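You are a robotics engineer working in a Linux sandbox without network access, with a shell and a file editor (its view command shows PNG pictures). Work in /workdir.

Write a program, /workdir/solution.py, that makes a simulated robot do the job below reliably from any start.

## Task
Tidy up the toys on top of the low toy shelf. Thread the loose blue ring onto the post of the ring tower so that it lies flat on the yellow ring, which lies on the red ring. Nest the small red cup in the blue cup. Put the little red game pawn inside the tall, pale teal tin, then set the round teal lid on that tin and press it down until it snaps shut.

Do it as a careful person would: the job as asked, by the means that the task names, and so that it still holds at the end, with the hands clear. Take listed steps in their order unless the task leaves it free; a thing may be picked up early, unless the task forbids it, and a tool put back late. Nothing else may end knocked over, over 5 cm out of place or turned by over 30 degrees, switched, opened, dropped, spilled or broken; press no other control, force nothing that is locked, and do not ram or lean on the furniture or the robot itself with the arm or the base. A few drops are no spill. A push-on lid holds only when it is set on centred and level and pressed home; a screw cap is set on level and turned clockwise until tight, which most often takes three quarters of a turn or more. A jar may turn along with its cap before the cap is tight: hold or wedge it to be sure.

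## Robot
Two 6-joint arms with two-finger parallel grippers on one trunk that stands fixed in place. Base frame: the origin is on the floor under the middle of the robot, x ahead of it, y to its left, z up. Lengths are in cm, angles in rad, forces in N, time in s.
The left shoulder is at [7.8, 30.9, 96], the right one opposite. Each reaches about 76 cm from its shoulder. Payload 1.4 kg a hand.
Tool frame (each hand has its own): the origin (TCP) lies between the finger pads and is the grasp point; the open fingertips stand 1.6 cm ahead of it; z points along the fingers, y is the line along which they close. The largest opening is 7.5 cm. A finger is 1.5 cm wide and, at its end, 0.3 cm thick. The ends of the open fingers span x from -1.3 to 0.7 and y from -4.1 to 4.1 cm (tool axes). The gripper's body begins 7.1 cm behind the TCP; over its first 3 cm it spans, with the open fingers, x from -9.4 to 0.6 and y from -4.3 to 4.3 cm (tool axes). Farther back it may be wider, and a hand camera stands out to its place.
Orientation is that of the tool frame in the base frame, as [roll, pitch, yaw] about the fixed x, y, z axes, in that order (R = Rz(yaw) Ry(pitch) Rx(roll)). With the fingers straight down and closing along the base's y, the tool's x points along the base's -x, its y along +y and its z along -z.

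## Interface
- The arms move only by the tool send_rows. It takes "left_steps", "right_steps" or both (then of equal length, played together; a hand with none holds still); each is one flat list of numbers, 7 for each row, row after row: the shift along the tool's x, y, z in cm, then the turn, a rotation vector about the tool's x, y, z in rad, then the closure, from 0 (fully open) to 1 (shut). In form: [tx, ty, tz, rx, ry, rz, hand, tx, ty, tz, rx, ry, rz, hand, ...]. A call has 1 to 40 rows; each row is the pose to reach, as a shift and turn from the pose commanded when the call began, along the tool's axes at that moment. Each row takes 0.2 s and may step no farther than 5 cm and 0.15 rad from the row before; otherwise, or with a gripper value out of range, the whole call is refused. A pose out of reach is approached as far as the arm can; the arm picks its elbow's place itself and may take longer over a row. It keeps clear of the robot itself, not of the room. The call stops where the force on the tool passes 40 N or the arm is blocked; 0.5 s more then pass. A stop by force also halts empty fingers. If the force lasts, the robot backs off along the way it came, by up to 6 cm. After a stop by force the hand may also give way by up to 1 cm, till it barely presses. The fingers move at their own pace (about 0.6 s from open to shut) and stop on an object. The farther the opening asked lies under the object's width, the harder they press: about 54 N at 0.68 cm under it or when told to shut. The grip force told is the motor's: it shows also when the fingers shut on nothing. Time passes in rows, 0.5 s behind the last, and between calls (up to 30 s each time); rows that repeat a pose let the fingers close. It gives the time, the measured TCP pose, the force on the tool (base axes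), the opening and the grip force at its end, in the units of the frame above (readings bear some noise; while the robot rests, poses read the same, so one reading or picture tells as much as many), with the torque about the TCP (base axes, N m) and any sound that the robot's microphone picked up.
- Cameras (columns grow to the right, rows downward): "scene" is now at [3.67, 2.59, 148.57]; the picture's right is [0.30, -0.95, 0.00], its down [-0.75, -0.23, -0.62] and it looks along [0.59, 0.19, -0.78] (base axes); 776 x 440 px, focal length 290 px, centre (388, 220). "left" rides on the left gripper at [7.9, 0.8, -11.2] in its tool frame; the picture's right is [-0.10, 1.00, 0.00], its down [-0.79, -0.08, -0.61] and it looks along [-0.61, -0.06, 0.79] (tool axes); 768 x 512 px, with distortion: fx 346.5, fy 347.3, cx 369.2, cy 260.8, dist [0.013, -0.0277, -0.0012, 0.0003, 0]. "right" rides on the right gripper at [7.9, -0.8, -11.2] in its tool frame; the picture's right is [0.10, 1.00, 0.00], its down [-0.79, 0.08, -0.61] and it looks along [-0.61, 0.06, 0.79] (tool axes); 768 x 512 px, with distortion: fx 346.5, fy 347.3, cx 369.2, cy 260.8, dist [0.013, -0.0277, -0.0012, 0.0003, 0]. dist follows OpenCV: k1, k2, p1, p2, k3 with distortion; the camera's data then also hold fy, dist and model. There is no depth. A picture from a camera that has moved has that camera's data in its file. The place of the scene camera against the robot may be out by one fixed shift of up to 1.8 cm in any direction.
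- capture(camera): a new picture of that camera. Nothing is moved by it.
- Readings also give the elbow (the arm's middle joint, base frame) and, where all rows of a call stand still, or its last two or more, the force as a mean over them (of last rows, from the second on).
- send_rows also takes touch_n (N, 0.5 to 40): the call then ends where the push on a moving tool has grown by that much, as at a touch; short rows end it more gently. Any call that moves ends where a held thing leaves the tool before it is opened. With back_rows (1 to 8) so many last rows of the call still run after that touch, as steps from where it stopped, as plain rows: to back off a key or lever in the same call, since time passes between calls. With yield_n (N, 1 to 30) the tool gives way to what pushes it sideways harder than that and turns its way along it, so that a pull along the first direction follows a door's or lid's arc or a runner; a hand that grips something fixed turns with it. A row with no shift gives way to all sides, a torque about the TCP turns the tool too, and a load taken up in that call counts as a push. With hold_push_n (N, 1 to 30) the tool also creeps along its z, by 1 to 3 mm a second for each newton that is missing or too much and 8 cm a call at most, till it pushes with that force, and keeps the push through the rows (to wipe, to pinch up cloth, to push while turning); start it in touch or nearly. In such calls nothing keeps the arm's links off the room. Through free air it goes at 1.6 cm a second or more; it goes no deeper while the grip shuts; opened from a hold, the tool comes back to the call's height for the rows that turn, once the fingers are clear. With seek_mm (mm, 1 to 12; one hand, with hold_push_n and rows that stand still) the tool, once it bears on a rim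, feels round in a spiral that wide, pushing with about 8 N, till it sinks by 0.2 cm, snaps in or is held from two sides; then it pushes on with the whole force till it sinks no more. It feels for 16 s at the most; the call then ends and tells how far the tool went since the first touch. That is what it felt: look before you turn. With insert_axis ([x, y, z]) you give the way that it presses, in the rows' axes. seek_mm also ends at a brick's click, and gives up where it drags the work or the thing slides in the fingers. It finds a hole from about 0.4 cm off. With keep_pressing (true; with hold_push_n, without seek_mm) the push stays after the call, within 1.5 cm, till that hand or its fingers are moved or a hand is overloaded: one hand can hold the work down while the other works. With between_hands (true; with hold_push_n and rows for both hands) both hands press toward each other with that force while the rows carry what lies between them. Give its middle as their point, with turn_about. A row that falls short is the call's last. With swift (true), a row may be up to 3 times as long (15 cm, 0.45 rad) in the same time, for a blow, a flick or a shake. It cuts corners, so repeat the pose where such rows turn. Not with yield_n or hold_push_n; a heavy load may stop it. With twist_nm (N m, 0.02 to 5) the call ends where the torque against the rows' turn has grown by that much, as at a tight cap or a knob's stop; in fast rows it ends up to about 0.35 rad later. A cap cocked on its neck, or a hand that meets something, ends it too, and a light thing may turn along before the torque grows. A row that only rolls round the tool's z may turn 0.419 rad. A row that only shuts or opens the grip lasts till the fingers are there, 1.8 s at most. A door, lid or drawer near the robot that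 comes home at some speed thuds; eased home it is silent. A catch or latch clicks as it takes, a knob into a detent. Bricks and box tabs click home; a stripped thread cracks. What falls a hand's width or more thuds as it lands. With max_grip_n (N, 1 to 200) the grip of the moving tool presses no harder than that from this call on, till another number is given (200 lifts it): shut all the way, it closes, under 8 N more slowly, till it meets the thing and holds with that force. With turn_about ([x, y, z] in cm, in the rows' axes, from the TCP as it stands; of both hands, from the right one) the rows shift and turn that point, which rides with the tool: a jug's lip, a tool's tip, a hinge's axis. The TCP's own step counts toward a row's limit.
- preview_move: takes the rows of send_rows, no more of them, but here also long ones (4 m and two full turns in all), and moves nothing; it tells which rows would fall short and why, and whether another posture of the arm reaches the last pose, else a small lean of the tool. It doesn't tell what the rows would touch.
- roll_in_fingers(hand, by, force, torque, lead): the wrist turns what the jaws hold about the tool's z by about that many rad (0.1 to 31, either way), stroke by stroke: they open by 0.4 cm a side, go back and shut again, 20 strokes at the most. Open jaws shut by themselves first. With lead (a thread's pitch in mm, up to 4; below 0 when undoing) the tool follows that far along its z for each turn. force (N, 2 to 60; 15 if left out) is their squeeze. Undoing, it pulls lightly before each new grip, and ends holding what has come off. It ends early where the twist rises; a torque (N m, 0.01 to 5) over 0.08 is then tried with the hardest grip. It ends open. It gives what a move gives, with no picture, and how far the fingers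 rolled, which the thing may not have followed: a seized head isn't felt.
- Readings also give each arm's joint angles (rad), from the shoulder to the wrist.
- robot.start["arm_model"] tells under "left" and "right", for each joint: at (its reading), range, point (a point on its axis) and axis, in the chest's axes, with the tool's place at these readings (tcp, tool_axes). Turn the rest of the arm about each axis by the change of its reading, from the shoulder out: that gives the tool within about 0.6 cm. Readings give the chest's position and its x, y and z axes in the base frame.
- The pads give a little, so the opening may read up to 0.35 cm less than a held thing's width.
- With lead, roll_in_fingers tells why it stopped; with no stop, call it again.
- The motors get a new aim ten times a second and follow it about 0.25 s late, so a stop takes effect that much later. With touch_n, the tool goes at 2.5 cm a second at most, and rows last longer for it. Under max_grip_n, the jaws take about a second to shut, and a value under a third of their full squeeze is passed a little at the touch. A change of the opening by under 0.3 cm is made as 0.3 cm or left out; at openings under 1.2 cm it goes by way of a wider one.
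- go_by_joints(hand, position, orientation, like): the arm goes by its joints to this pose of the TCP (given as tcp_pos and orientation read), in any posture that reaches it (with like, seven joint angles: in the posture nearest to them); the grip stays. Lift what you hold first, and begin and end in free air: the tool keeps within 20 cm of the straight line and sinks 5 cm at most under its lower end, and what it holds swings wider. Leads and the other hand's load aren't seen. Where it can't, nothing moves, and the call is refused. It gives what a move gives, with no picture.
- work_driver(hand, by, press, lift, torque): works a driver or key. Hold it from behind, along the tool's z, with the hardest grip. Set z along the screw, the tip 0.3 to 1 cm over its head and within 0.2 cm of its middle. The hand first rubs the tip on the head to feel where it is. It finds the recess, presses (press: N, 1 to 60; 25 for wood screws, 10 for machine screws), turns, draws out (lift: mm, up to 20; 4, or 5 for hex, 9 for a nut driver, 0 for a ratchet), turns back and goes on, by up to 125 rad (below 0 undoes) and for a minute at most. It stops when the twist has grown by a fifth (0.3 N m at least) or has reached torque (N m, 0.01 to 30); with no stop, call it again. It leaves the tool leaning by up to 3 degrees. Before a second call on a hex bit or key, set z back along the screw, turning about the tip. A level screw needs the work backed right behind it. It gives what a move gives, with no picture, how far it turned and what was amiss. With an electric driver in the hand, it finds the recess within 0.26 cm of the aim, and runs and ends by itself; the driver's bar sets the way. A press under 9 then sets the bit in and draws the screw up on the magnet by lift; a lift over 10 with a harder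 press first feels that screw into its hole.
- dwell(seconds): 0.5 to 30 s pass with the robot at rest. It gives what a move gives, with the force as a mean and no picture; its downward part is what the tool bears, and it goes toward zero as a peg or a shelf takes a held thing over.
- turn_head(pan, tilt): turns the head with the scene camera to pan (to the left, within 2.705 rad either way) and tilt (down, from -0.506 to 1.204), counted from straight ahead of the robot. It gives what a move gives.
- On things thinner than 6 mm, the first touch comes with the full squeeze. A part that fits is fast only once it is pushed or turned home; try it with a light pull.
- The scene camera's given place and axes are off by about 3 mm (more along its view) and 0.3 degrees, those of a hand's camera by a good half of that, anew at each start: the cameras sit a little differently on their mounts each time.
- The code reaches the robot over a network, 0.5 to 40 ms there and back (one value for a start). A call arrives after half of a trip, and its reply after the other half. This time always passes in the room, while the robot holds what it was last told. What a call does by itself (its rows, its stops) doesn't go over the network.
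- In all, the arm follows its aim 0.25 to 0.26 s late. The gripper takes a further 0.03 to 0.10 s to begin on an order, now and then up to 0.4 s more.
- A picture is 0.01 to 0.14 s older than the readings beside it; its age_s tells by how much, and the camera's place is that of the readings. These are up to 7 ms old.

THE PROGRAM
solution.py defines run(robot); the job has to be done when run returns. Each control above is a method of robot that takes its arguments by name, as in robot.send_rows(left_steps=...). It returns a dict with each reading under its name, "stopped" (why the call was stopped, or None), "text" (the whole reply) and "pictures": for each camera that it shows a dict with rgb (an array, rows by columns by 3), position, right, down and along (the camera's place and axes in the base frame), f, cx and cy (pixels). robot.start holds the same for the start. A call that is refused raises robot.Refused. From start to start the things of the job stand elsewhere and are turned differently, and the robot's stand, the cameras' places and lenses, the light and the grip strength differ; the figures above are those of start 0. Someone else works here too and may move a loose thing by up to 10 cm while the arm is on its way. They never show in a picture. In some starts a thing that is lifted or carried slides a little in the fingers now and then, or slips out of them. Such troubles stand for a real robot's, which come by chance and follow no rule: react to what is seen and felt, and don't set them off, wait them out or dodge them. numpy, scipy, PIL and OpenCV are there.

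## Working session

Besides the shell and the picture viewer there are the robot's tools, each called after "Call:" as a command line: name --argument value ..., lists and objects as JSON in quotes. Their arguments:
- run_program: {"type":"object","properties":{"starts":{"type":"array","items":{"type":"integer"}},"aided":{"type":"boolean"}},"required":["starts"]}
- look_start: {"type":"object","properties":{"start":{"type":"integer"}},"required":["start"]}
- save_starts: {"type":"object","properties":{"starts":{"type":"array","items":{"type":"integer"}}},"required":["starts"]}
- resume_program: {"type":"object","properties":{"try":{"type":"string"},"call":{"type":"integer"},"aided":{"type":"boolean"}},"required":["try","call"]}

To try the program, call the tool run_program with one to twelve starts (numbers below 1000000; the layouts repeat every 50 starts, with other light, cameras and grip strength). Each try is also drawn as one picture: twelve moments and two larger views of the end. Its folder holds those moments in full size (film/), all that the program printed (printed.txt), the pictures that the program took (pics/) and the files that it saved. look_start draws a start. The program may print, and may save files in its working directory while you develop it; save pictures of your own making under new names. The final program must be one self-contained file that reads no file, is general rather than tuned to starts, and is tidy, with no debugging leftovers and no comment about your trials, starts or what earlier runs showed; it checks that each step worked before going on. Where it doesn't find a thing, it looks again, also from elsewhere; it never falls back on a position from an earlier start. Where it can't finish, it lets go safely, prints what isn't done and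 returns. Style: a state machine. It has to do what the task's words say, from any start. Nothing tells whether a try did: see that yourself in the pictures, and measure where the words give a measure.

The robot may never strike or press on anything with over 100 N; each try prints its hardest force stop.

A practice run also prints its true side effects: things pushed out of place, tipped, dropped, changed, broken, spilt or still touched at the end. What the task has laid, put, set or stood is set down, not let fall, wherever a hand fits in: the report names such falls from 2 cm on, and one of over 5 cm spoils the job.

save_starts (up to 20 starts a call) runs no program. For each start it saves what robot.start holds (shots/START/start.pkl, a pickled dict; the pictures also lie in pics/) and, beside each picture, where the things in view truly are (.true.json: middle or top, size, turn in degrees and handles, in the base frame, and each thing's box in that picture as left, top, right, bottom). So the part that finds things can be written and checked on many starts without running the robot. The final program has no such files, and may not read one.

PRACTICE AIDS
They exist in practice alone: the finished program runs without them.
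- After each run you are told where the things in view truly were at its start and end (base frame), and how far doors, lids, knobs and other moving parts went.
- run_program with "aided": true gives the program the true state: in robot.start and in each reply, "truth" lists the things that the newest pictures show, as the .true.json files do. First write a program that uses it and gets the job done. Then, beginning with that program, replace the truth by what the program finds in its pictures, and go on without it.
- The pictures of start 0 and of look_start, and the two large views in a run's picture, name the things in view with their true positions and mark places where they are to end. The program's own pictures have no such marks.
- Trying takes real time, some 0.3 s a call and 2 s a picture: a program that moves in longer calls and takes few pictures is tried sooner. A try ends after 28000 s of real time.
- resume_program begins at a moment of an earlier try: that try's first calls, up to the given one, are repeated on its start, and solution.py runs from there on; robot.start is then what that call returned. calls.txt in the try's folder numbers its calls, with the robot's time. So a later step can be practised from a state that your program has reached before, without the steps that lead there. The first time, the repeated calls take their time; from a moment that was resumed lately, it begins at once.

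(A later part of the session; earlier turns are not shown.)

View /workdir/runs/002_start1/pics/000_scene.png

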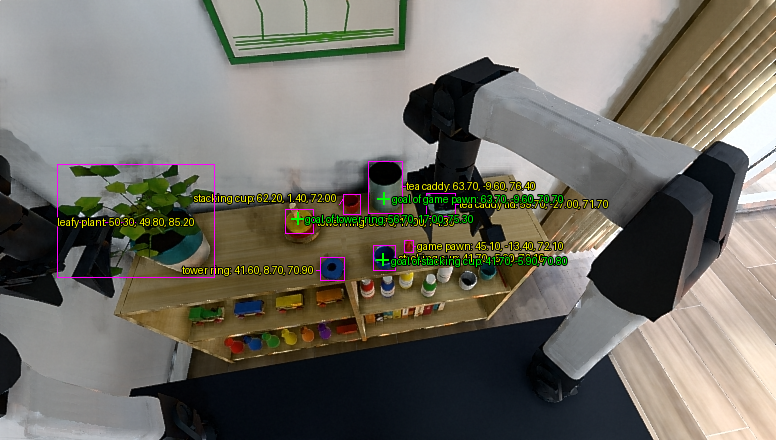

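```bash
cd /workdir && cat > tab.py <<'E'
import json,pickle
for s in range(40):
    T={}
    for c in ['scene','right','left']:
        for t in json.load(open(f'shots/{s}/pics/000_{c}.true.json'))['things']:
            key=(t['name'],tuple(t['size']))
            T.setdefault(key,t)
    d=pickle.load(open(f'shots/{s}/start.pkl','rb'))
    print(s,d['left_tcp_pos'],d['right_tcp_pos'],d['head pan, tilt'], d['chest position'])
    print('   ',' | '.join(f"{k[0]}{k[1]} {v.get('centre',v.get('top'))}" for k,v in sorted(T.items()) if 'top' not in v))
E
python3 tab.py
```

```text
0 [28.31, 43.41, 101.73] [29.86, -14.65, 101.89] [0.304, 0.902] [-0.0, 0.0, 95.99]
    game pawn(2.6, 2.6, 4.3) [55.1, -30.3, 72.1] | leafy plant(27.3, 33.5, 30.5) [55.3, 49.8, 85.2] | stacking cup(5.2, 5.2, 4.0) [69.2, -1.3, 72.0] | stacking cup(6.0, 6.0, 4.2) [54.8, -8.8, 72.1] | tea caddy(10.0, 10.0, 12.8) [68.8, -12.5, 76.4] | tower ring(6.4, 6.4, 1.8) [52.3, 12.2, 70.9] | tower ring(7.8, 7.8, 1.8) [62.8, 17.0, 74.3]
1 [27.74, 44.24, 101.74] [29.24, -15.98, 101.98] [-0.161, 0.967] [-0.01, 0.01, 96.01]
    game pawn(2.6, 2.6, 4.3) [45.1, -13.4, 72.1] | leafy plant(27.3, 33.5, 30.5) [50.3, 49.8, 85.2] | stacking cup(5.2, 5.2, 4.0) [62.2, 1.4, 72.0] | stacking cup(6.0, 6.0, 4.2) [41.7, -5.9, 72.1] | tea caddy(10.0, 10.0, 12.8) [63.7, -9.6, 76.4] | tea caddy lid(10.4, 10.4, 3.4) [59.7, -27.0, 71.7] | tower ring(6.4, 6.4, 1.8) [41.6, 8.7, 70.9] | tower ring(7.8, 7.8, 1.8) [56.7, 17.0, 74.3]
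2 [27.25, 44.84, 101.67] [28.02, -17.91, 101.94] [0.098, 1.009] [-0.0, 0.0, 95.99]
    game pawn(2.6, 2.6, 4.3) [41.0, -18.0, 72.1] | leafy plant(27.3, 33.5, 30.5) [50.3, 54.8, 85.2] | stacking cup(5.2, 5.2, 4.0) [61.8, 4.5, 72.0] | stacking cup(6.0, 6.0, 4.2) [46.2, -5.9, 72.1] | tea caddy(10.0, 10.0, 12.8) [59.0, -5.8, 76.4] | tower ring(6.4, 6.4, 1.8) [42.4, 4.7, 70.9] | tower ring(7.8, 7.8, 1.8) [57.7, 22.0, 74.3]
3 [29.77, 14.81, 101.97] [24.89, -10.97, 101.95] [-0.288, 0.857] [-0.01, -0.0, 96.01]
    game pawn(2.6, 2.6, 4.3) [40.8, -9.5, 72.1] | ring tower(11.0, 11.0, 12.0) [55.8, 22.0, 76.0] | stacking cup(5.2, 5.2, 4.0) [63.8, 6.1, 72.0] | stacking cup(6.0, 6.0, 4.2) [49.5, -9.9, 72.1] | tea caddy(10.0, 10.0, 12.8) [61.3, -5.1, 76.4] | tower ring(6.4, 6.4, 1.8) [45.7, 18.8, 70.9] | tower ring(7.8, 7.8, 1.8) [55.8, 22.0, 74.3] | tower ring(9.2, 9.2, 1.8) [55.8, 22.0, 72.5]
4 [29.7, 14.94, 101.96] [24.87, -11.03, 101.93] [-0.335, 0.913] [0.0, -0.0, 96.01]
    game pawn(2.6, 2.6, 4.3) [41.9, -6.8, 72.1] | ring tower(11.0, 11.0, 12.0) [53.0, 19.0, 76.0] | stacking cup(5.2, 5.2, 4.0) [47.3, 3.2, 72.0] | stacking cup(6.0, 6.0, 4.2) [57.1, 1.7, 72.1] | tea caddy(10.0, 10.0, 12.8) [59.2, -9.1, 76.4] | tower ring(6.4, 6.4, 1.8) [41.2, 20.3, 70.9] | tower ring(7.8, 7.8, 1.8) [53.0, 19.0, 74.3] | tower ring(9.2, 9.2, 1.8) [53.0, 19.0, 72.5]
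5 [26.84, 45.37, 101.65] [30.1, -15.13, 102.26] [0.089, 0.929] [0.0, 0.01, 96.01]
    game pawn(2.6, 2.6, 4.3) [47.1, -16.5, 72.1] | leafy plant(27.3, 33.5, 30.5) [55.3, 54.8, 85.2] | stacking cup(5.2, 5.2, 4.0) [67.5, 4.4, 72.0] | stacking cup(6.0, 6.0, 4.2) [45.4, 5.5, 72.1] | tea caddy(10.0, 10.0, 12.8) [62.7, -7.8, 76.4] | tower ring(6.4, 6.4, 1.8) [57.5, 9.1, 70.9] | tower ring(7.8, 7.8, 1.8) [61.7, 22.0, 74.3]
6 [30.48, 13.52, 101.99] [24.97, -11.16, 101.88] [0.138, 1.07] [0.0, 0.01, 96.01]
    game pawn(2.6, 2.6, 4.3) [53.1, -13.1, 72.1] | ring tower(11.0, 11.0, 12.0) [56.5, 22.0, 76.0] | stacking cup(5.2, 5.2, 4.0) [63.2, 7.8, 72.0] | stacking cup(6.0, 6.0, 4.2) [43.1, -4.3, 72.1] | tea caddy(10.0, 10.0, 12.8) [62.7, -3.6, 76.4] | tower ring(6.4, 6.4, 1.8) [44.3, 11.3, 70.9] | tower ring(7.8, 7.8, 1.8) [56.5, 22.0, 74.3] | tower ring(9.2, 9.2, 1.8) [56.5, 22.0, 72.5]
7 [28.56, 42.87, 101.81] [31.02, -24.2, 101.94] [-0.258, 1.014] [-0.02, 0.0, 96.01]
    game pawn(2.6, 2.6, 4.3) [44.8, -28.3, 72.1] | leafy plant(27.3, 33.5, 30.5) [50.3, 49.8, 85.2] | stacking cup(5.2, 5.2, 4.0) [62.9, 0.2, 72.0] | stacking cup(6.0, 6.0, 4.2) [43.2, -7.4, 72.1] | tea caddy(10.0, 10.0, 12.8) [60.8, -11.7, 76.4] | tea caddy lid(10.4, 10.4, 3.4) [57.4, -27.0, 71.7] | tower ring(6.4, 6.4, 1.8) [46.0, 2.9, 70.9] | tower ring(7.8, 7.8, 1.8) [54.4, 17.0, 74.3]
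8 [29.98, 14.44, 101.96] [28.7, -16.56, 101.92] [-0.236, 1.143] [0.0, -0.0, 96.01]
    game pawn(2.6, 2.6, 4.3) [38.6, -25.3, 72.1] | ring tower(11.0, 11.0, 12.0) [50.7, 22.0, 76.0] | stacking cup(5.2, 5.2, 4.0) [51.8, 7.6, 72.0] | stacking cup(6.0, 6.0, 4.2) [40.6, -14.8, 72.1] | tea caddy(10.0, 10.0, 12.8) [58.4, -3.8, 76.4] | tea caddy lid(10.4, 10.4, 3.4) [53.7, -22.0, 71.7] | tower ring(6.4, 6.4, 1.8) [39.1, 22.0, 70.9] | tower ring(7.8, 7.8, 1.8) [50.7, 22.0, 74.3] | tower ring(9.2, 9.2, 1.8) [50.7, 22.0, 72.5]
9 [25.66, 46.63, 101.72] [25.28, -10.45, 101.88] [-0.169, 1.054] [0.0, -0.0, 96.0]
    game pawn(2.6, 2.6, 4.3) [39.7, -14.3, 72.1] | leafy plant(27.3, 33.5, 30.5) [50.3, 59.8, 85.2] | stacking cup(5.2, 5.2, 4.0) [63.9, 10.9, 72.0] | stacking cup(6.0, 6.0, 4.2) [48.9, 1.9, 72.1] | tea caddy(10.0, 10.0, 12.8) [63.9, -3.0, 76.4] | tower ring(6.4, 6.4, 1.8) [41.7, 14.2, 70.9] | tower ring(7.8, 7.8, 1.8) [57.9, 27.0, 74.3]
10 [30.34, 14.01, 101.99] [25.28, -10.47, 101.9] [-0.054, 0.908] [0.0, 0.01, 95.99]
    game pawn(2.6, 2.6, 4.3) [49.8, -4.5, 72.1] | ring tower(11.0, 11.0, 12.0) [62.8, 22.0, 76.0] | stacking cup(5.2, 5.2, 4.0) [69.9, 1.8, 72.0] | stacking cup(6.0, 6.0, 4.2) [59.8, 5.7, 72.1] | tea caddy(10.0, 10.0, 12.8) [68.8, -8.0, 76.4] | tower ring(6.4, 6.4, 1.8) [47.1, 3.4, 70.9] | tower ring(7.8, 7.8, 1.8) [62.8, 22.0, 74.3] | tower ring(9.2, 9.2, 1.8) [62.8, 22.0, 72.5]
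11 [27.89, 44.14, 101.64] [30.17, -14.05, 101.95] [0.091, 1.091] [0.0, -0.0, 95.98]
    game pawn(2.6, 2.6, 4.3) [40.6, -25.5, 72.1] | leafy plant(27.3, 33.5, 30.5) [50.3, 54.8, 85.2] | stacking cup(5.2, 5.2, 4.0) [65.0, 6.5, 72.0] | stacking cup(6.0, 6.0, 4.2) [43.7, -6.4, 72.1] | tea caddy(10.0, 10.0, 12.8) [59.9, -9.2, 76.4] | tea caddy lid(10.4, 10.4, 3.4) [56.0, -24.8, 71.7] | tower ring(6.4, 6.4, 1.8) [53.8, 7.6, 70.9] | tower ring(7.8, 7.8, 1.8) [53.0, 19.2, 74.3]
12 [24.82, 47.61, 101.7] [25.73, -9.32, 101.98] [0.075, 0.817] [-0.01, -0.01, 96.01]
    game pawn(2.6, 2.6, 4.3) [44.4, -11.3, 72.1] | leafy plant(27.3, 33.5, 30.5) [50.3, 59.8, 85.2] | stacking cup(5.2, 5.2, 4.0) [65.3, 13.9, 72.0] | stacking cup(6.0, 6.0, 4.2) [44.9, 5.3, 72.1] | tea caddy(10.0, 10.0, 12.8) [63.4, 1.5, 76.4] | tower ring(6.4, 6.4, 1.8) [43.4, 16.6, 70.9] | tower ring(7.8, 7.8, 1.8) [56.2, 27.0, 74.3]
13 [30.65, 29.97, 101.91] [28.43, -17.28, 101.89] [0.119, 1.086] [0.0, 0.01, 96.0]
    game pawn(2.6, 2.6, 4.3) [38.7, -32.6, 72.1] | leafy plant(27.3, 33.5, 30.5) [45.3, 49.8, 85.2] | ring tower(11.0, 11.0, 12.0) [48.0, 14.0, 76.0] | stacking cup(5.2, 5.2, 4.0) [57.3, 0.2, 72.0] | stacking cup(6.0, 6.0, 4.2) [39.5, -8.3, 72.1] | tea caddy(10.0, 10.0, 12.8) [55.4, -13.2, 76.4] | tea caddy lid(10.4, 10.4, 3.4) [51.0, -30.0, 71.7] | tower ring(6.4, 6.4, 1.8) [45.0, 2.1, 70.9] | tower ring(7.8, 7.8, 1.8) [48.0, 14.0, 74.3] | tower ring(9.2, 9.2, 1.8) [48.0, 14.0, 72.5]
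14 [26.2, 7.99, 101.99] [31.17, -24.22, 101.96] [0.159, 0.956] [-0.01, -0.01, 95.98]
    game pawn(2.6, 2.6, 4.3) [54.8, -27.4, 72.1] | stacking cup(5.2, 5.2, 4.0) [70.4, -0.9, 72.0] | stacking cup(6.0, 6.0, 4.2) [53.1, -17.4, 72.1] | tea caddy(10.0, 10.0, 12.8) [68.6, -14.3, 76.4] | tower ring(6.4, 6.4, 1.8) [47.9, -4.1, 70.9] | tower ring(7.8, 7.8, 1.8) [63.1, 17.0, 74.3]
15 [27.52, 44.4, 101.97] [30.3, -14.34, 101.98] [0.157, 0.895] [0.0, -0.02, 96.01]
    game pawn(2.6, 2.6, 4.3) [44.0, -6.4, 72.1] | leafy plant(27.3, 33.5, 30.5) [45.3, 49.8, 85.2] | stacking cup(5.2, 5.2, 4.0) [58.9, 1.2, 72.0] | stacking cup(6.0, 6.0, 4.2) [36.0, 1.4, 72.1] | tea caddy(10.0, 10.0, 12.8) [55.5, -9.4, 76.4] | tea caddy lid(10.4, 10.4, 3.4) [54.2, -27.0, 71.7] | tower ring(6.4, 6.4, 1.8) [45.5, 3.1, 70.9] | tower ring(7.8, 7.8, 1.8) [51.2, 17.0, 74.3]
16 [26.42, 7.1, 101.96] [27.26, -19.19, 101.88] [-0.122, 0.838] [0.0, -0.0, 96.0]
    game pawn(2.6, 2.6, 4.3) [45.2, -20.1, 72.1] | ring tower(11.0, 11.0, 12.0) [48.0, 14.8, 76.0] | stacking cup(5.2, 5.2, 4.0) [59.2, 1.7, 72.0] | stacking cup(6.0, 6.0, 4.2) [43.3, -5.7, 72.1] | tea caddy(10.0, 10.0, 12.8) [55.3, -11.3, 76.4] | tea caddy lid(10.4, 10.4, 3.4) [51.0, -29.2, 71.7] | tower ring(6.4, 6.4, 1.8) [36.4, 3.7, 70.9] | tower ring(7.8, 7.8, 1.8) [48.0, 14.8, 74.3] | tower ring(9.2, 9.2, 1.8) [48.0, 14.8, 72.5]
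17 [25.52, 46.78, 101.7] [25.8, -9.23, 101.97] [0.403, 0.977] [-0.0, -0.0, 96.01]
    game pawn(2.6, 2.6, 4.3) [41.6, -15.4, 72.1] | leafy plant(27.3, 33.5, 30.5) [50.3, 59.8, 85.2] | stacking cup(5.2, 5.2, 4.0) [56.9, 13.5, 72.0] | stacking cup(6.0, 6.0, 4.2) [44.1, -1.3, 72.1] | tea caddy(10.0, 10.0, 12.8) [62.7, -0.4, 76.4] | tower ring(6.4, 6.4, 1.8) [42.6, 11.9, 70.9] | tower ring(7.8, 7.8, 1.8) [56.1, 27.0, 74.3]
18 [27.64, 3.55, 101.91] [28.62, -16.89, 101.93] [0.222, 0.841] [-0.02, 0.0, 95.99]
    game pawn(2.6, 2.6, 4.3) [44.3, -20.1, 72.1] | ring tower(11.0, 11.0, 12.0) [55.5, 17.0, 76.0] | stacking cup(5.2, 5.2, 4.0) [60.1, -1.6, 72.0] | stacking cup(6.0, 6.0, 4.2) [46.6, -8.5, 72.1] | tea caddy(10.0, 10.0, 12.8) [58.5, -13.1, 76.4] | tea caddy lid(10.4, 10.4, 3.4) [58.5, -27.0, 71.7] | tower ring(6.4, 6.4, 1.8) [41.2, 4.5, 70.9] | tower ring(7.8, 7.8, 1.8) [55.5, 17.0, 74.3] | tower ring(9.2, 9.2, 1.8) [55.5, 17.0, 72.5]
19 [25.65, 47.22, 101.81] [26.12, -7.67, 101.99] [0.225, 0.871] [0.01, 0.01, 96.0]
    game pawn(2.6, 2.6, 4.3) [44.8, -13.3, 72.1] | leafy plant(27.3, 33.5, 30.5) [55.3, 59.8, 85.2] | stacking cup(5.2, 5.2, 4.0) [66.3, 6.9, 72.0] | stacking cup(6.0, 6.0, 4.2) [51.6, 8.5, 72.1] | tea caddy(10.0, 10.0, 12.8) [68.4, -3.0, 76.4] | tower ring(6.4, 6.4, 1.8) [49.6, 18.1, 70.9] | tower ring(7.8, 7.8, 1.8) [62.4, 27.0, 74.3]
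20 [27.68, 44.23, 101.67] [29.79, -15.73, 102.22] [0.147, 0.99] [0.01, -0.01, 96.02]
    game pawn(2.6, 2.6, 4.3) [39.9, -18.3, 72.1] | leafy plant(27.3, 33.5, 30.5) [45.3, 54.8, 85.2] | ring tower(11.0, 11.0, 12.0) [48.0, 19.9, 76.0] | stacking cup(5.2, 5.2, 4.0) [58.5, 5.8, 72.0] | stacking cup(6.0, 6.0, 4.2) [39.2, -2.3, 72.1] | tea caddy(10.0, 10.0, 12.8) [56.9, -11.0, 76.4] | tea caddy lid(10.4, 10.4, 3.4) [51.0, -24.1, 71.7] | tower ring(6.4, 6.4, 1.8) [42.9, 8.7, 70.9] | tower ring(7.8, 7.8, 1.8) [48.0, 19.9, 74.3] | tower ring(9.2, 9.2, 1.8) [48.0, 19.9, 72.5]
21 [25.44, 9.8, 101.95] [29.41, -15.49, 101.87] [-0.3, 1.093] [-0.0, 0.0, 96.0]
    game pawn(2.6, 2.6, 4.3) [43.5, -18.3, 72.1] | ring tower(11.0, 11.0, 12.0) [51.2, 22.0, 76.0] | stacking cup(5.2, 5.2, 4.0) [53.1, 6.8, 72.0] | stacking cup(6.0, 6.0, 4.2) [43.9, -10.7, 72.1] | tea caddy(10.0, 10.0, 12.8) [57.1, -6.0, 76.4] | tea caddy lid(10.4, 10.4, 3.4) [54.2, -22.0, 71.7] | tower ring(6.4, 6.4, 1.8) [37.4, 12.0, 70.9] | tower ring(7.8, 7.8, 1.8) [51.2, 22.0, 74.3] | tower ring(9.2, 9.2, 1.8) [51.2, 22.0, 72.5]
22 [25.59, 9.71, 101.93] [25.36, -9.93, 101.89] [-0.087, 0.92] [-0.01, 0.0, 96.01]
    game pawn(2.6, 2.6, 4.3) [34.3, 2.0, 72.1] | ring tower(11.0, 11.0, 12.0) [48.0, 24.8, 76.0] | stacking cup(5.2, 5.2, 4.0) [49.1, 11.0, 72.0] | stacking cup(6.0, 6.0, 4.2) [44.8, -6.7, 72.1] | tea caddy(10.0, 10.0, 12.8) [56.4, -3.8, 76.4] | tea caddy lid(10.4, 10.4, 3.4) [51.0, -19.2, 71.7] | tower ring(6.4, 6.4, 1.8) [37.9, 11.9, 70.9] | tower ring(7.8, 7.8, 1.8) [48.0, 24.8, 74.3] | tower ring(9.2, 9.2, 1.8) [48.0, 24.8, 72.5]
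23 [26.56, 45.68, 101.71] [29.09, -16.16, 101.92] [-0.325, 1.04] [-0.01, -0.0, 95.98]
    game pawn(2.6, 2.6, 4.3) [44.6, -12.5, 72.1] | leafy plant(27.3, 33.5, 30.5) [55.3, 54.8, 85.2] | stacking cup(5.2, 5.2, 4.0) [68.5, 4.8, 72.0] | tea caddy(10.0, 10.0, 12.8) [69.5, -8.0, 76.4] | tower ring(6.4, 6.4, 1.8) [48.9, 15.4, 70.9] | tower ring(7.8, 7.8, 1.8) [63.5, 22.0, 74.3]
24 [28.1, 43.59, 101.73] [28.39, -17.39, 101.94] [0.065, 0.942] [0.02, 0.0, 95.99]
    game pawn(2.6, 2.6, 4.3) [52.2, -13.3, 72.1] | leafy plant(27.3, 33.5, 30.5) [50.3, 49.8, 85.2] | stacking cup(5.2, 5.2, 4.0) [64.8, 0.3, 72.0] | stacking cup(6.0, 6.0, 4.2) [42.5, -8.7, 72.1] | tea caddy(10.0, 10.0, 12.8) [62.5, -11.4, 76.4] | tower ring(6.4, 6.4, 1.8) [42.1, 2.2, 70.9] | tower ring(7.8, 7.8, 1.8) [57.5, 17.0, 74.3]
25 [30.26, 14.15, 102.02] [25.31, -10.35, 101.89] [0.38, 1.122] [0.0, 0.0, 96.01]
    game pawn(2.6, 2.6, 4.3) [51.8, -5.1, 72.1] | ring tower(11.0, 11.0, 12.0) [58.0, 24.0, 76.0] | stacking cup(5.2, 5.2, 4.0) [59.2, 12.4, 72.0] | stacking cup(6.0, 6.0, 4.2) [50.9, 3.6, 72.1] | tea caddy(10.0, 10.0, 12.8) [66.0, -3.7, 76.4] | tower ring(6.4, 6.4, 1.8) [49.7, 12.7, 70.9] | tower ring(7.8, 7.8, 1.8) [58.0, 24.0, 74.3] | tower ring(9.2, 9.2, 1.8) [58.0, 24.0, 72.5]
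26 [25.97, 8.7, 101.98] [30.17, -15.04, 102.24] [-0.038, 0.876] [0.01, 0.01, 96.0]
    game pawn(2.6, 2.6, 4.3) [36.6, -14.2, 72.1] | ring tower(11.0, 11.0, 12.0) [52.3, 22.0, 76.0] | stacking cup(5.2, 5.2, 4.0) [55.6, 8.5, 72.0] | stacking cup(6.0, 6.0, 4.2) [48.2, -5.7, 72.1] | tea caddy(10.0, 10.0, 12.8) [58.3, -8.0, 76.4] | tea caddy lid(10.4, 10.4, 3.4) [55.3, -22.0, 71.7] | tower ring(6.4, 6.4, 1.8) [37.7, -0.7, 70.9] | tower ring(7.8, 7.8, 1.8) [52.3, 22.0, 74.3] | tower ring(9.2, 9.2, 1.8) [52.3, 22.0, 72.5]
27 [25.98, 8.59, 101.95] [25.18, -10.65, 101.91] [-0.339, 0.937] [-0.01, 0.0, 96.01]
    game pawn(2.6, 2.6, 4.3) [37.4, -15.4, 72.1] | ring tower(11.0, 11.0, 12.0) [52.4, 22.0, 76.0] | stacking cup(5.2, 5.2, 4.0) [55.4, 7.7, 72.0] | stacking cup(6.0, 6.0, 4.2) [47.0, -3.2, 72.1] | tea caddy(10.0, 10.0, 12.8) [58.4, -8.0, 76.4] | tea caddy lid(10.4, 10.4, 3.4) [55.4, -22.0, 71.7] | tower ring(6.4, 6.4, 1.8) [37.9, 0.6, 70.9] | tower ring(7.8, 7.8, 1.8) [52.4, 22.0, 74.3] | tower ring(9.2, 9.2, 1.8) [52.4, 22.0, 72.5]
28 [26.03, 46.21, 101.85] [25.86, -8.99, 101.93] [-0.192, 0.852] [-0.0, -0.01, 96.01]
    game pawn(2.6, 2.6, 4.3) [48.0, -11.4, 72.1] | leafy plant(27.3, 33.5, 30.5) [50.3, 59.8, 85.2] | stacking cup(5.2, 5.2, 4.0) [58.3, 13.8, 72.0] | stacking cup(6.0, 6.0, 4.2) [46.7, 1.7, 72.1] | tea caddy(10.0, 10.0, 12.8) [61.4, -5.1, 76.4] | tea caddy lid(10.4, 10.4, 3.4) [56.0, -19.7, 71.7] | tower ring(6.4, 6.4, 1.8) [48.2, 12.6, 70.9] | tower ring(7.8, 7.8, 1.8) [53.0, 24.3, 74.3]
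29 [30.35, 13.59, 101.97] [30.43, -14.2, 102.01] [0.239, 0.984] [0.01, -0.01, 96.03]
    game pawn(2.6, 2.6, 4.3) [55.8, -25.4, 72.1] | ring tower(11.0, 11.0, 12.0) [60.9, 22.0, 76.0] | stacking cup(5.2, 5.2, 4.0) [68.4, 1.9, 72.0] | stacking cup(6.0, 6.0, 4.2) [45.8, -4.5, 72.1] | tea caddy(10.0, 10.0, 12.8) [66.9, -8.0, 76.4] | tower ring(6.4, 6.4, 1.8) [47.2, 9.9, 70.9] | tower ring(7.8, 7.8, 1.8) [60.9, 22.0, 74.3] | tower ring(9.2, 9.2, 1.8) [60.9, 22.0, 72.5]
30 [29.34, 15.75, 101.97] [25.24, -10.08, 101.92] [0.15, 1.094] [-0.01, 0.01, 96.0]
    game pawn(2.6, 2.6, 4.3) [39.8, -14.6, 72.1] | ring tower(11.0, 11.0, 12.0) [46.2, 27.0, 76.0] | stacking cup(5.2, 5.2, 4.0) [54.7, 7.8, 72.0] | stacking cup(6.0, 6.0, 4.2) [36.1, 1.1, 72.1] | tea caddy(10.0, 10.0, 12.8) [53.3, -4.0, 76.4] | tea caddy lid(10.4, 10.4, 3.4) [49.2, -17.0, 71.7] | tower ring(6.4, 6.4, 1.8) [36.6, 12.9, 70.9] | tower ring(7.8, 7.8, 1.8) [46.2, 27.0, 74.3] | tower ring(9.2, 9.2, 1.8) [46.2, 27.0, 72.5]
31 [25.86, 46.39, 101.8] [25.56, -9.47, 101.91] [-0.194, 1.171] [-0.0, 0.01, 96.0]
    game pawn(2.6, 2.6, 4.3) [49.3, -20.2, 72.1] | leafy plant(27.3, 33.5, 30.5) [50.3, 59.8, 85.2] | stacking cup(5.2, 5.2, 4.0) [63.9, 11.9, 72.0] | stacking cup(6.0, 6.0, 4.2) [47.3, -8.2, 72.1] | tea caddy(10.0, 10.0, 12.8) [60.4, -2.1, 76.4] | tower ring(6.4, 6.4, 1.8) [45.4, 20.9, 70.9] | tower ring(7.8, 7.8, 1.8) [56.5, 27.0, 74.3]
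32 [30.17, 13.9, 101.97] [25.09, -10.67, 101.94] [0.222, 0.827] [0.01, -0.0, 96.0]
    game pawn(2.6, 2.6, 4.3) [46.6, -17.4, 72.1] | ring tower(11.0, 11.0, 12.0) [56.9, 22.0, 76.0] | stacking cup(5.2, 5.2, 4.0) [61.7, 4.4, 72.0] | stacking cup(6.0, 6.0, 4.2) [46.1, -3.3, 72.1] | tea caddy(10.0, 10.0, 12.8) [58.0, -5.8, 76.4] | tower ring(6.4, 6.4, 1.8) [41.8, 21.9, 70.9] | tower ring(7.8, 7.8, 1.8) [56.9, 22.0, 74.3] | tower ring(9.2, 9.2, 1.8) [56.9, 22.0, 72.5]
33 [27.66, 44.3, 101.73] [29.65, -15.22, 101.93] [0.113, 0.848] [0.02, 0.02, 95.99]
    game pawn(2.6, 2.6, 4.3) [45.6, -21.6, 72.1] | leafy plant(27.3, 33.5, 30.5) [55.3, 54.8, 85.2] | stacking cup(5.2, 5.2, 4.0) [59.7, 3.8, 72.0] | stacking cup(6.0, 6.0, 4.2) [52.3, -5.3, 72.1] | tea caddy(10.0, 10.0, 12.8) [66.8, -8.6, 76.4] | tea caddy lid(10.4, 10.4, 3.4) [61.0, -24.5, 71.7] | tower ring(6.4, 6.4, 1.8) [46.6, 5.7, 70.9] | tower ring(7.8, 7.8, 1.8) [58.0, 19.5, 74.3]
34 [27.29, 44.82, 101.78] [30.34, -13.72, 101.97] [-0.379, 1.079] [-0.02, -0.01, 95.98]
    game pawn(2.6, 2.6, 4.3) [48.2, -24.8, 72.1] | leafy plant(27.3, 33.5, 30.5) [50.3, 54.8, 85.2] | stacking cup(5.2, 5.2, 4.0) [62.0, 4.1, 72.0] | stacking cup(6.0, 6.0, 4.2) [43.4, -1.5, 72.1] | tea caddy(10.0, 10.0, 12.8) [64.0, -8.0, 76.4] | tea caddy lid(10.4, 10.4, 3.4) [61.0, -22.0, 71.7] | tower ring(6.4, 6.4, 1.8) [43.6, 12.5, 70.9] | tower ring(7.8, 7.8, 1.8) [58.0, 22.0, 74.3]
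35 [26.46, 6.54, 102.01] [30.16, -15.02, 102.26] [-0.12, 0.82] [0.01, -0.0, 95.97]
    game pawn(2.6, 2.6, 4.3) [49.7, -31.2, 72.1] | ring tower(11.0, 11.0, 12.0) [58.0, 14.6, 76.0] | stacking cup(5.2, 5.2, 4.0) [68.6, 2.5, 72.0] | stacking cup(6.0, 6.0, 4.2) [57.6, -14.3, 72.1] | tea caddy(10.0, 10.0, 12.8) [68.2, -8.8, 76.4] | tower ring(6.4, 6.4, 1.8) [50.6, -4.3, 70.9] | tower ring(7.8, 7.8, 1.8) [58.0, 14.6, 74.3] | tower ring(9.2, 9.2, 1.8) [58.0, 14.6, 72.5]
36 [30.65, 29.99, 101.89] [30.51, -24.63, 101.92] [0.089, 0.96] [0.0, 0.0, 96.02]
    game pawn(2.6, 2.6, 4.3) [37.6, -27.4, 72.1] | leafy plant(27.3, 33.5, 30.5) [45.3, 49.8, 85.2] | ring tower(11.0, 11.0, 12.0) [53.0, 17.0, 76.0] | stacking cup(5.2, 5.2, 4.0) [56.4, 0.8, 72.0] | stacking cup(6.0, 6.0, 4.2) [37.5, -13.3, 72.1] | tea caddy(10.0, 10.0, 12.8) [56.9, -13.2, 76.4] | tea caddy lid(10.4, 10.4, 3.4) [56.0, -27.0, 71.7] | tower ring(6.4, 6.4, 1.8) [38.7, -3.6, 70.9] | tower ring(7.8, 7.8, 1.8) [53.0, 17.0, 74.3] | tower ring(9.2, 9.2, 1.8) [53.0, 17.0, 72.5]
37 [29.52, 16.07, 101.94] [26.33, -7.49, 101.94] [-0.307, 1.08] [-0.01, -0.01, 95.99]
    game pawn(2.6, 2.6, 4.3) [42.8, -20.0, 72.1] | ring tower(11.0, 11.0, 12.0) [55.9, 27.0, 76.0] | stacking cup(5.2, 5.2, 4.0) [63.3, 9.4, 72.0] | stacking cup(6.0, 6.0, 4.2) [50.6, 9.1, 72.1] | tea caddy(10.0, 10.0, 12.8) [64.0, -3.1, 76.4] | tower ring(6.4, 6.4, 1.8) [42.6, 18.5, 70.9] | tower ring(7.8, 7.8, 1.8) [55.9, 27.0, 74.3] | tower ring(9.2, 9.2, 1.8) [55.9, 27.0, 72.5]
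38 [25.04, 10.76, 101.97] [28.37, -17.2, 101.95] [-0.323, 0.941] [0.0, 0.0, 96.01]
    game pawn(2.6, 2.6, 4.3) [43.9, -17.0, 72.1] | ring tower(11.0, 11.0, 12.0) [53.0, 19.3, 76.0] | stacking cup(5.2, 5.2, 4.0) [53.8, 6.0, 72.0] | stacking cup(6.0, 6.0, 4.2) [45.2, -4.8, 72.1] | tea caddy(10.0, 10.0, 12.8) [57.6, -8.9, 76.4] | tea caddy lid(10.4, 10.4, 3.4) [56.0, -24.7, 71.7] | tower ring(6.4, 6.4, 1.8) [41.4, 9.2, 70.9] | tower ring(7.8, 7.8, 1.8) [53.0, 19.3, 74.3] | tower ring(9.2, 9.2, 1.8) [53.0, 19.3, 72.5]
39 [29.91, 15.11, 101.92] [25.58, -9.75, 101.98] [-0.051, 0.855] [0.01, 0.0, 95.99]
    game pawn(2.6, 2.6, 4.3) [49.2, -14.5, 72.1] | stacking cup(5.2, 5.2, 4.0) [68.8, 7.4, 72.0] | stacking cup(6.0, 6.0, 4.2) [55.3, 2.1, 72.1] | tea caddy(10.0, 10.0, 12.8) [67.1, -4.0, 76.4] | tower ring(6.4, 6.4, 1.8) [49.2, 22.4, 70.9] | tower ring(7.8, 7.8, 1.8) [62.8, 27.0, 74.3]
```

```bash
cd /workdir && mkdir -p v && cat > mont.py <<'E'
import sys,cv2,numpy as np
def mont(files,cols,out,scale=1.0,labels=None):
    ims=[cv2.imread(f) if isinstance(f,str) else f for f in files]
    ims=[cv2.resize(i,None,fx=scale,fy=scale,interpolation=cv2.INTER_AREA if scale<1 else cv2.INTER_CUBIC) for i in ims]
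    h=max(i.shape[0] for i in ims); w=max(i.shape[1] for i in ims)
    rows=(len(ims)+cols-1)//cols
    M=np.zeros((rows*h,cols*w,3),np.uint8)
    for k,i in enumerate(ims):
        r,c=divmod(k,cols); M[r*h:r*h+i.shape[0],c*w:c*w+i.shape[1]]=i
        lab=labels[k] if labels else (files[k][-32:] if isinstance(files[k],str) else str(k))
        cv2.putText(M,lab,(c*w+3,r*h+14),0,0.45,(0,0,0),3);cv2.putText(M,lab,(c*w+3,r*h+14),0,0.45,(0,255,255),1)
    cv2.imwrite(out,M)
if __name__=='__main__':
    mont(sys.argv[4:],int(sys.argv[2]),sys.argv[1],float(sys.argv[3]))
E
python3 mont.py v/a.png 2 1 shots/{3,4,8,10,13,22}/pics/000_scene.png; python3 mont.py v/b.png 2 1 shots/{3,8,13}/pics/000_{left,right}.png
```

```text
(no output)
```

View /workdir/v/a.png

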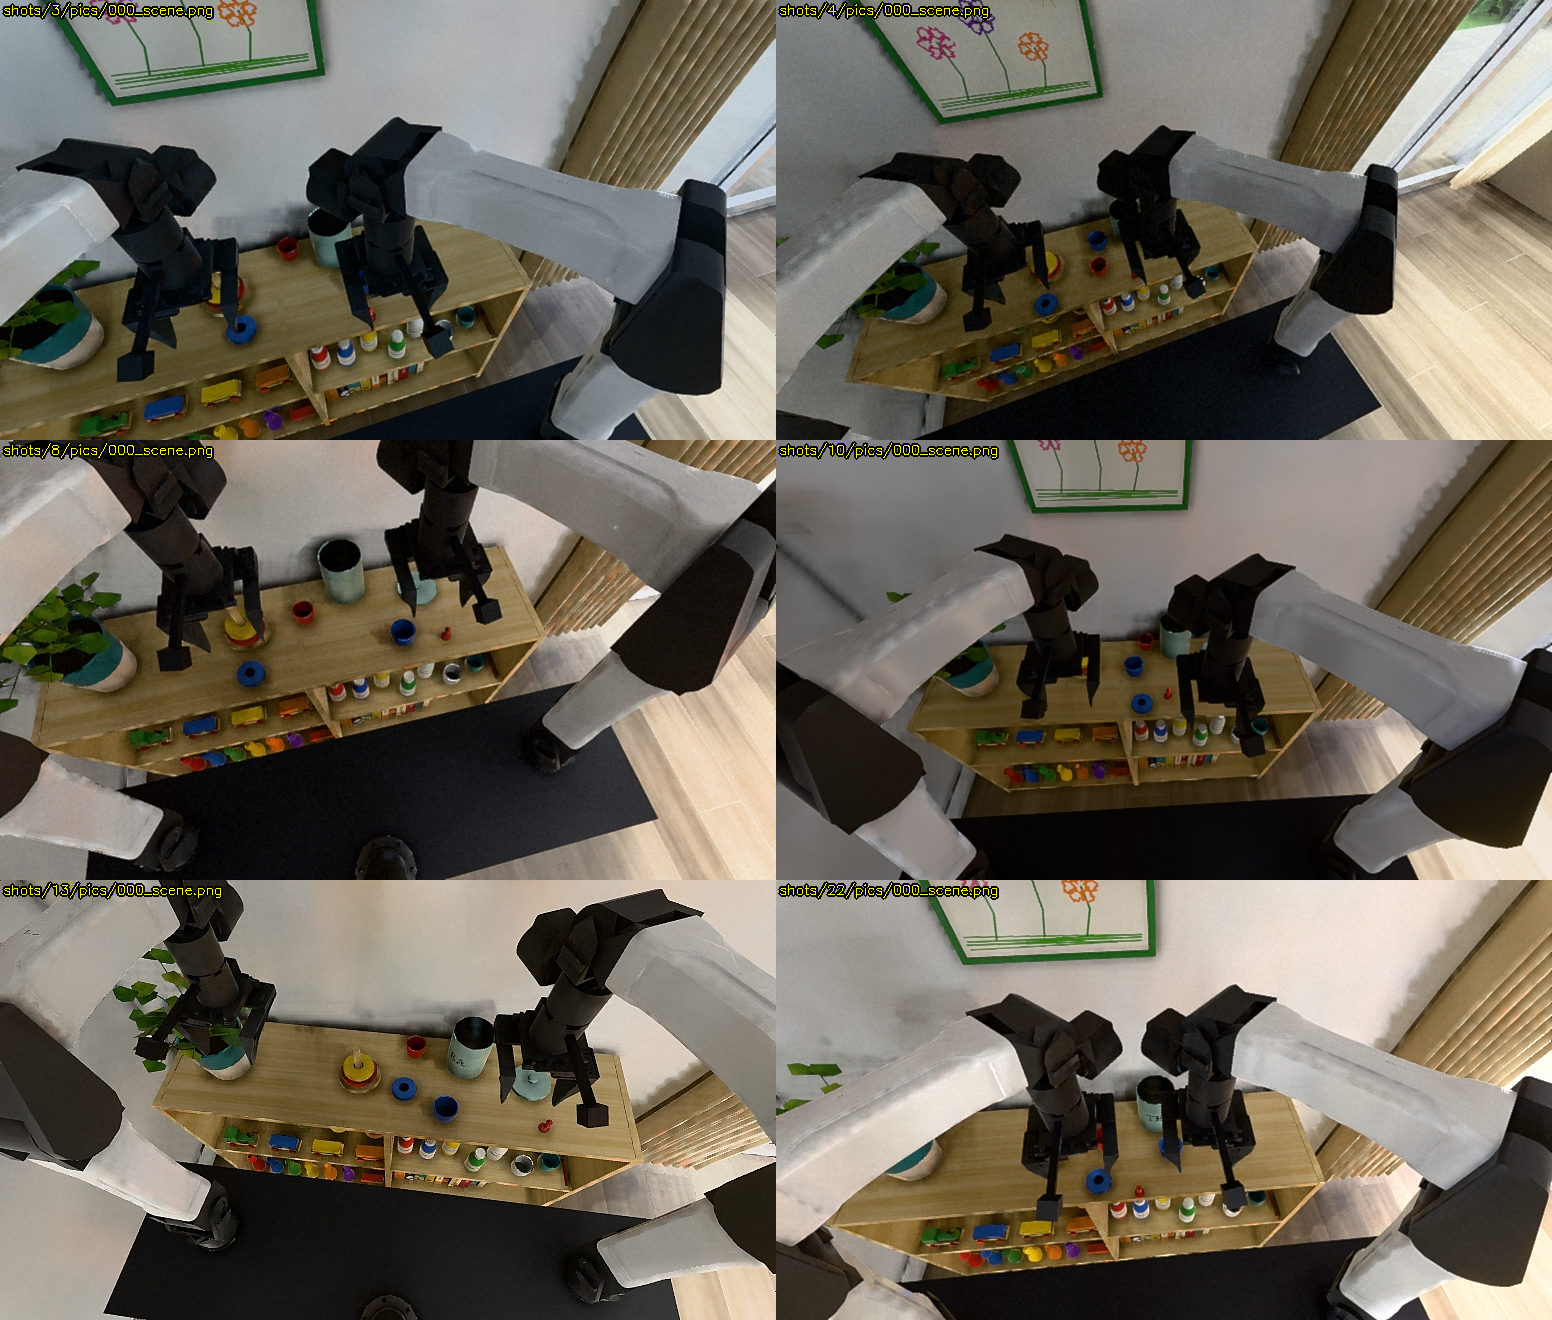

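View /workdir/v/b.png

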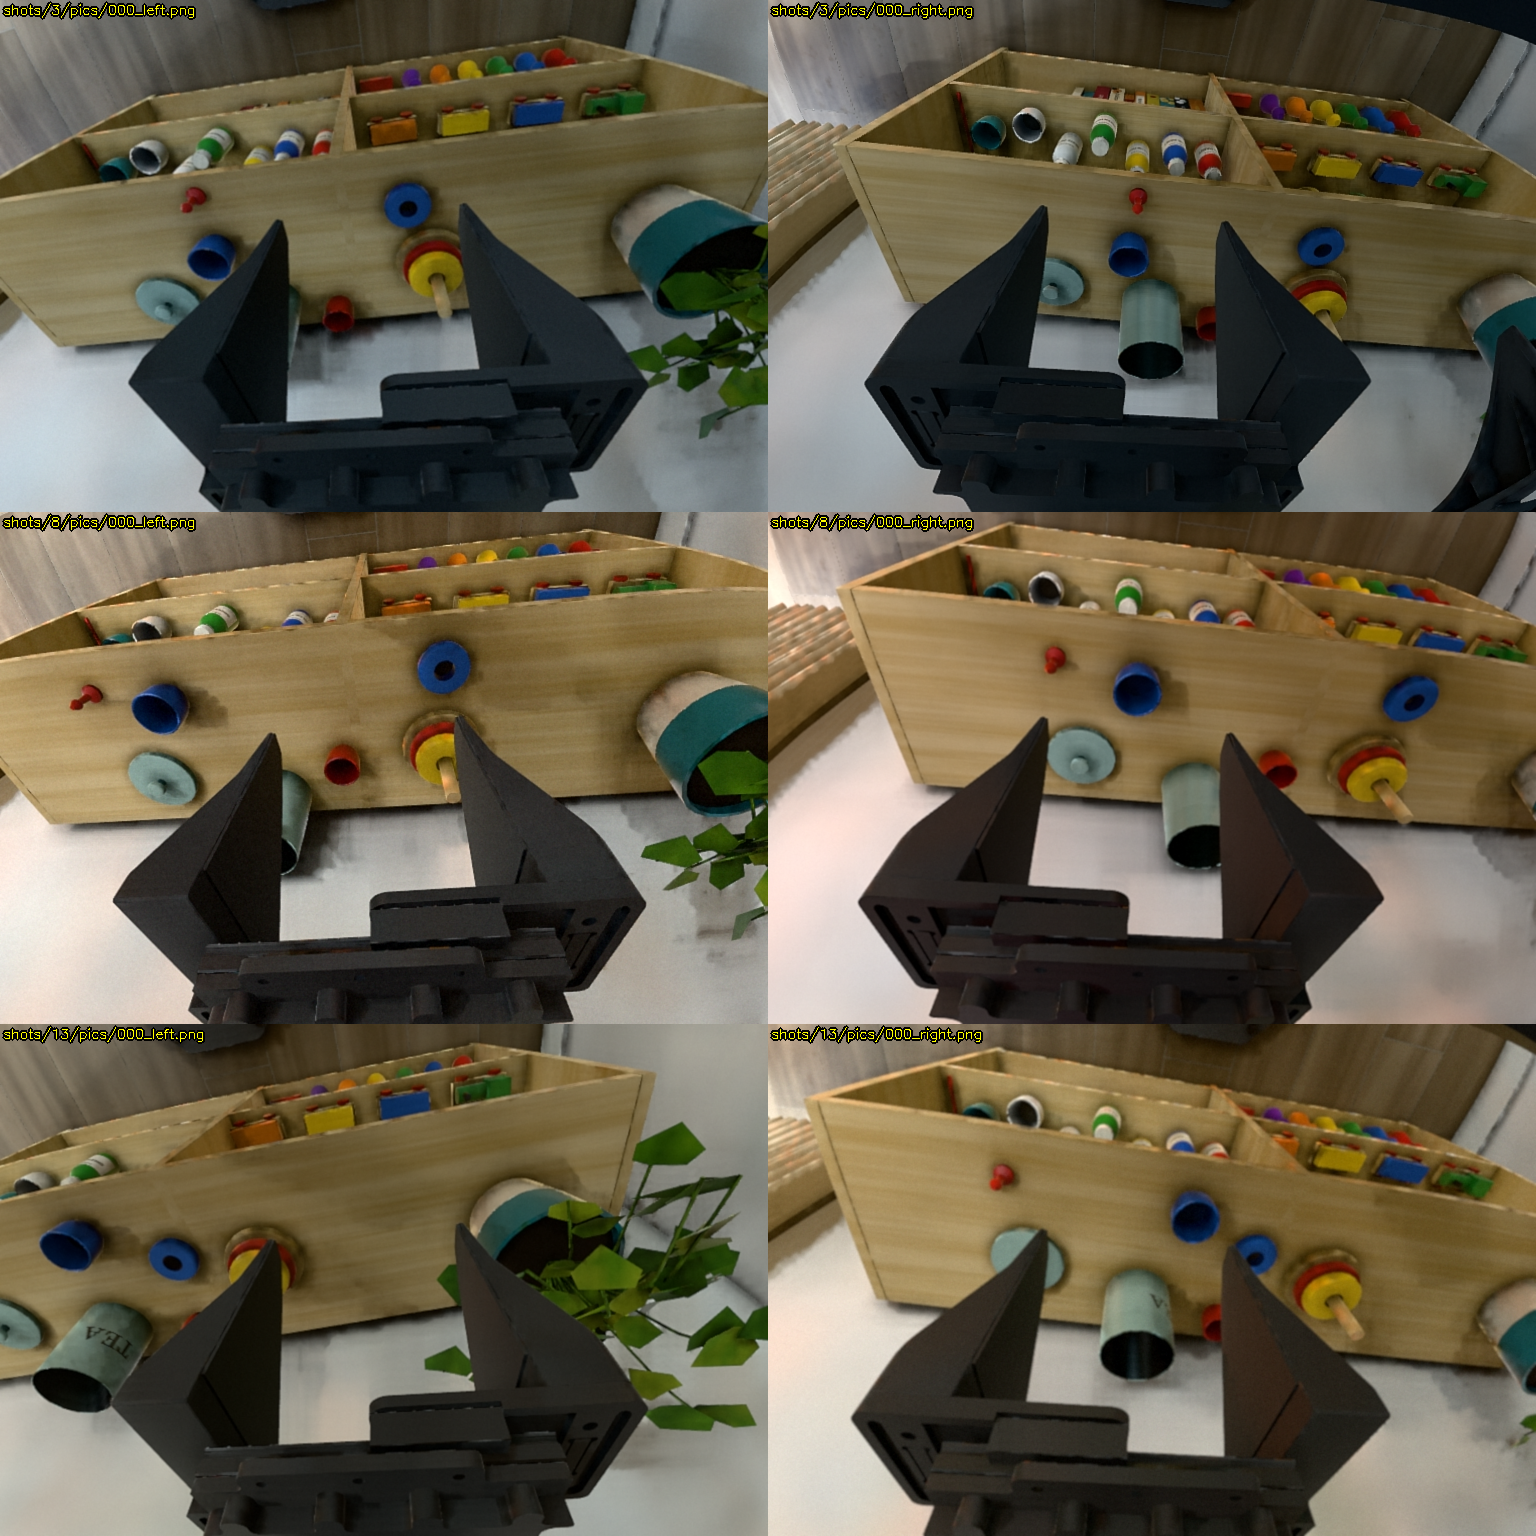

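```bash
cd /workdir && cat > kin.py <<'E'
import numpy as np, pickle
from scipy.spatial.transform import Rotation as Rot
def rotv(v): return Rot.from_rotvec(v).as_matrix()
def logr(R): return Rot.from_matrix(R).as_rotvec()
def rpy(a): return Rot.from_euler('xyz',a).as_matrix()
class Arm:
    def __init__(s,start,side):
        m=start['arm_model'][side]; idx=[0,1,3,4,5,6]
        C=np.array(start['chest axes']).T; c=np.array(start['chest position'])
        s.q0=np.array(m['at'])[idx]; s.lim=np.array(m['range'])[idx]
        s.P=np.array(m['point'])[idx]@C.T+c
        A=np.array(m['axis'])[idx]@C.T; s.A=A/np.linalg.norm(A,axis=1)[:,None]
        s.p0=C@np.array(m['tcp'])+c
        s.R0=Rot.from_matrix(C@np.array(m['tool_axes']).T).as_matrix()
    def chain(s,q):
        R=np.eye(3); t=np.zeros(3); P=[];A=[]
        for i in range(6):
            P.append(R@s.P[i]+t); A.append(R@s.A[i])
            Ri=rotv(s.A[i]*(q[i]-s.q0[i]))
            t=t+R@(s.P[i]-Ri@s.P[i]); R=R@Ri
        return R@s.p0+t,R@s.R0,np.array(P),np.array(A)
    def fk(s,q): return s.chain(q)[:2]
    def ik(s,p,R,q,it=60):
        q=np.array(q,float)
        for k in range(it):
            pp,RR,P,A=s.chain(q)
            e=np.r_[p-pp,20*logr(R@RR.T)]
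            if np.linalg.norm(e)<0.01: return q,True
            J=np.vstack([np.cross(A,pp-P).T,20*A.T])
            dq=J.T@np.linalg.solve(J@J.T+0.5*np.eye(6),e)
            dq*=min(1,0.4/np.abs(dq).max())
            q=np.clip(q+dq,s.lim[:,0]+0.03,s.lim[:,1]-0.03)
        return q,False
if __name__=='__main__':
    np.set_printoptions(precision=3,suppress=True)
    for k in (0,3,7):
      d=pickle.load(open(f'shots/{k}/start.pkl','rb'))
      for side in ('left','right'):
        a=Arm(d,side)
        p,R,P,A=a.chain([0,0,np.pi/2,np.pi/2,np.pi/2,0])
        print(side,p,'\n',R,'\n',P,'\n',A)
        pic=d['pictures'][side]; Rt=rpy(d[side+'_orientation']); pt=np.array(d[side+'_tcp_pos'])
        print('cam in tool',Rt.T@(pic['position']-pt),Rt.T@pic['right'],Rt.T@pic['along'],pic['f'],pic['cx'],pic['cy'],pic['dist'])
E
python3 kin.py
```

```text
left [ 28.112  29.993 104.361] 
 [[-1.  0.  0.]
 [ 0.  1.  0.]
 [-0.  0. -1.]] 
 [[  6.012  29.998  91.9  ]
 [  8.011  29.997  95.99 ]
 [  8.011  29.994 122.386]
 [ 32.513  29.98  128.389]
 [ 36.465  29.983 120.989]
 [ 32.511  29.99  117.459]] 
 [[ 0.  0. -1.]
 [ 0.  1.  0.]
 [ 0.  1.  0.]
 [ 0.  1.  0.]
 [ 1. -0.  0.]
 [-0. -0.  1.]]
cam in tool [  7.879   0.791 -11.202] [-0.097  0.995  0.001] [-0.61 -0.06  0.79] 346.5 369.2 260.8 [ 0.013 -0.028 -0.001  0.     0.   ]
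right [ 28.09  -30.009 104.357] 
 [[-1.  0. -0.]
 [ 0.  1.  0.]
 [ 0.  0. -1.]] 
 [[  5.988 -30.002  91.9  ]
 [  7.984 -30.003  95.99 ]
 [  7.995 -29.998 122.391]
 [ 32.495 -30.008 128.389]
 [ 36.435 -30.014 120.984]
 [ 32.492 -30.013 117.458]] 
 [[ 0.  0.  1.]
 [ 0.  1.  0.]
 [ 0.  1.  0.]
 [ 0.  1. -0.]
 [-1.  0.  0.]
 [-0.  0. -1.]]
cam in tool [  7.862  -0.768 -11.206] [ 0.097  0.995 -0.001] [-0.609  0.06   0.791] 346.5 369.2 260.8 [ 0.013 -0.028 -0.001  0.     0.   ]
left [ 28.087  29.998 104.38 ] 
 [[-1. -0.  0.]
 [-0.  1.  0.]
 [-0.  0. -1.]] 
 [[  5.99   30.     91.92 ]
 [  7.985  30.     96.01 ]
 [  7.99   30.001 122.41 ]
 [ 32.488  29.996 128.41 ]
 [ 36.435  30.001 121.014]
 [ 32.489  30.    117.48 ]] 
 [[ 0.  0. -1.]
 [-0.  1.  0.]
 [-0.  1. -0.]
 [-0.  1. -0.]
 [ 1.  0.  0.]
 [-0. -0.  1.]]
cam in tool [  7.891   0.771 -11.227] [-0.098  0.995  0.   ] [-0.609 -0.06   0.791] 346.5 369.2 260.8 [ 0.013 -0.028 -0.001  0.     0.   ]
right [ 28.086 -29.999 104.384] 
 [[-1. -0. -0.]
 [-0.  1.  0.]
 [ 0.  0. -1.]] 
 [[  5.99  -30.     91.92 ]
 [  7.988 -29.997  96.01 ]
 [  7.989 -29.998 122.415]
 [ 32.484 -29.997 128.412]
 [ 36.44  -30.006 121.007]
 [ 32.485 -30.003 117.481]] 
 [[ 0.  0.  1.]
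 [ 0.  1.  0.]
 [ 0.  1. -0.]
 [ 0.  1.  0.]
 [-1.  0. -0.]
 [-0.  0. -1.]]
cam in tool [  7.904  -0.794 -11.16 ] [ 0.097  0.995 -0.001] [-0.609  0.06   0.791] 346.5 369.2 260.8 [ 0.013 -0.028 -0.001  0.     0.   ]
left [ 28.097  29.986 104.378] 
 [[-1.     0.001  0.   ]
 [ 0.001  1.     0.   ]
 [-0.     0.    -1.   ]] 
 [[  5.992  29.998  91.92 ]
 [  7.992  29.993  96.01 ]
 [  7.992  29.994 122.408]
 [ 32.49   29.98  128.408]
 [ 36.448  29.985 121.009]
 [ 32.489  29.987 117.478]] 
 [[ 0.  0. -1.]
 [ 0.  1.  0.]
 [ 0.  1. -0.]
 [ 0.  1.  0.]
 [ 1. -0.  0.]
 [-0. -0.  1.]]
cam in tool [  7.849   0.761 -11.203] [-0.095  0.995 -0.002] [-0.609 -0.057  0.791] 346.5 369.2 260.8 [ 0.013 -0.028 -0.001  0.     0.   ]
right [ 28.061 -30.011 104.385] 
 [[-1.  0. -0.]
 [ 0.  1. -0.]
 [ 0. -0. -1.]] 
 [[  5.968 -30.002  91.92 ]
 [  7.964 -30.003  96.01 ]
 [  7.971 -30.001 122.411]
 [ 32.47  -30.007 128.407]
 [ 36.421 -30.019 121.012]
 [ 32.468 -30.016 117.477]] 
 [[ 0.  0.  1.]
 [ 0.  1.  0.]
 [ 0.  1.  0.]
 [ 0.  1.  0.]
 [-1.  0.  0.]
 [-0. -0. -1.]]
cam in tool [  7.894  -0.782 -11.163] [ 0.099  0.995 -0.001] [-0.61   0.061  0.79 ] 346.5 369.2 260.8 [ 0.013 -0.028 -0.001  0.     0.   ]
```

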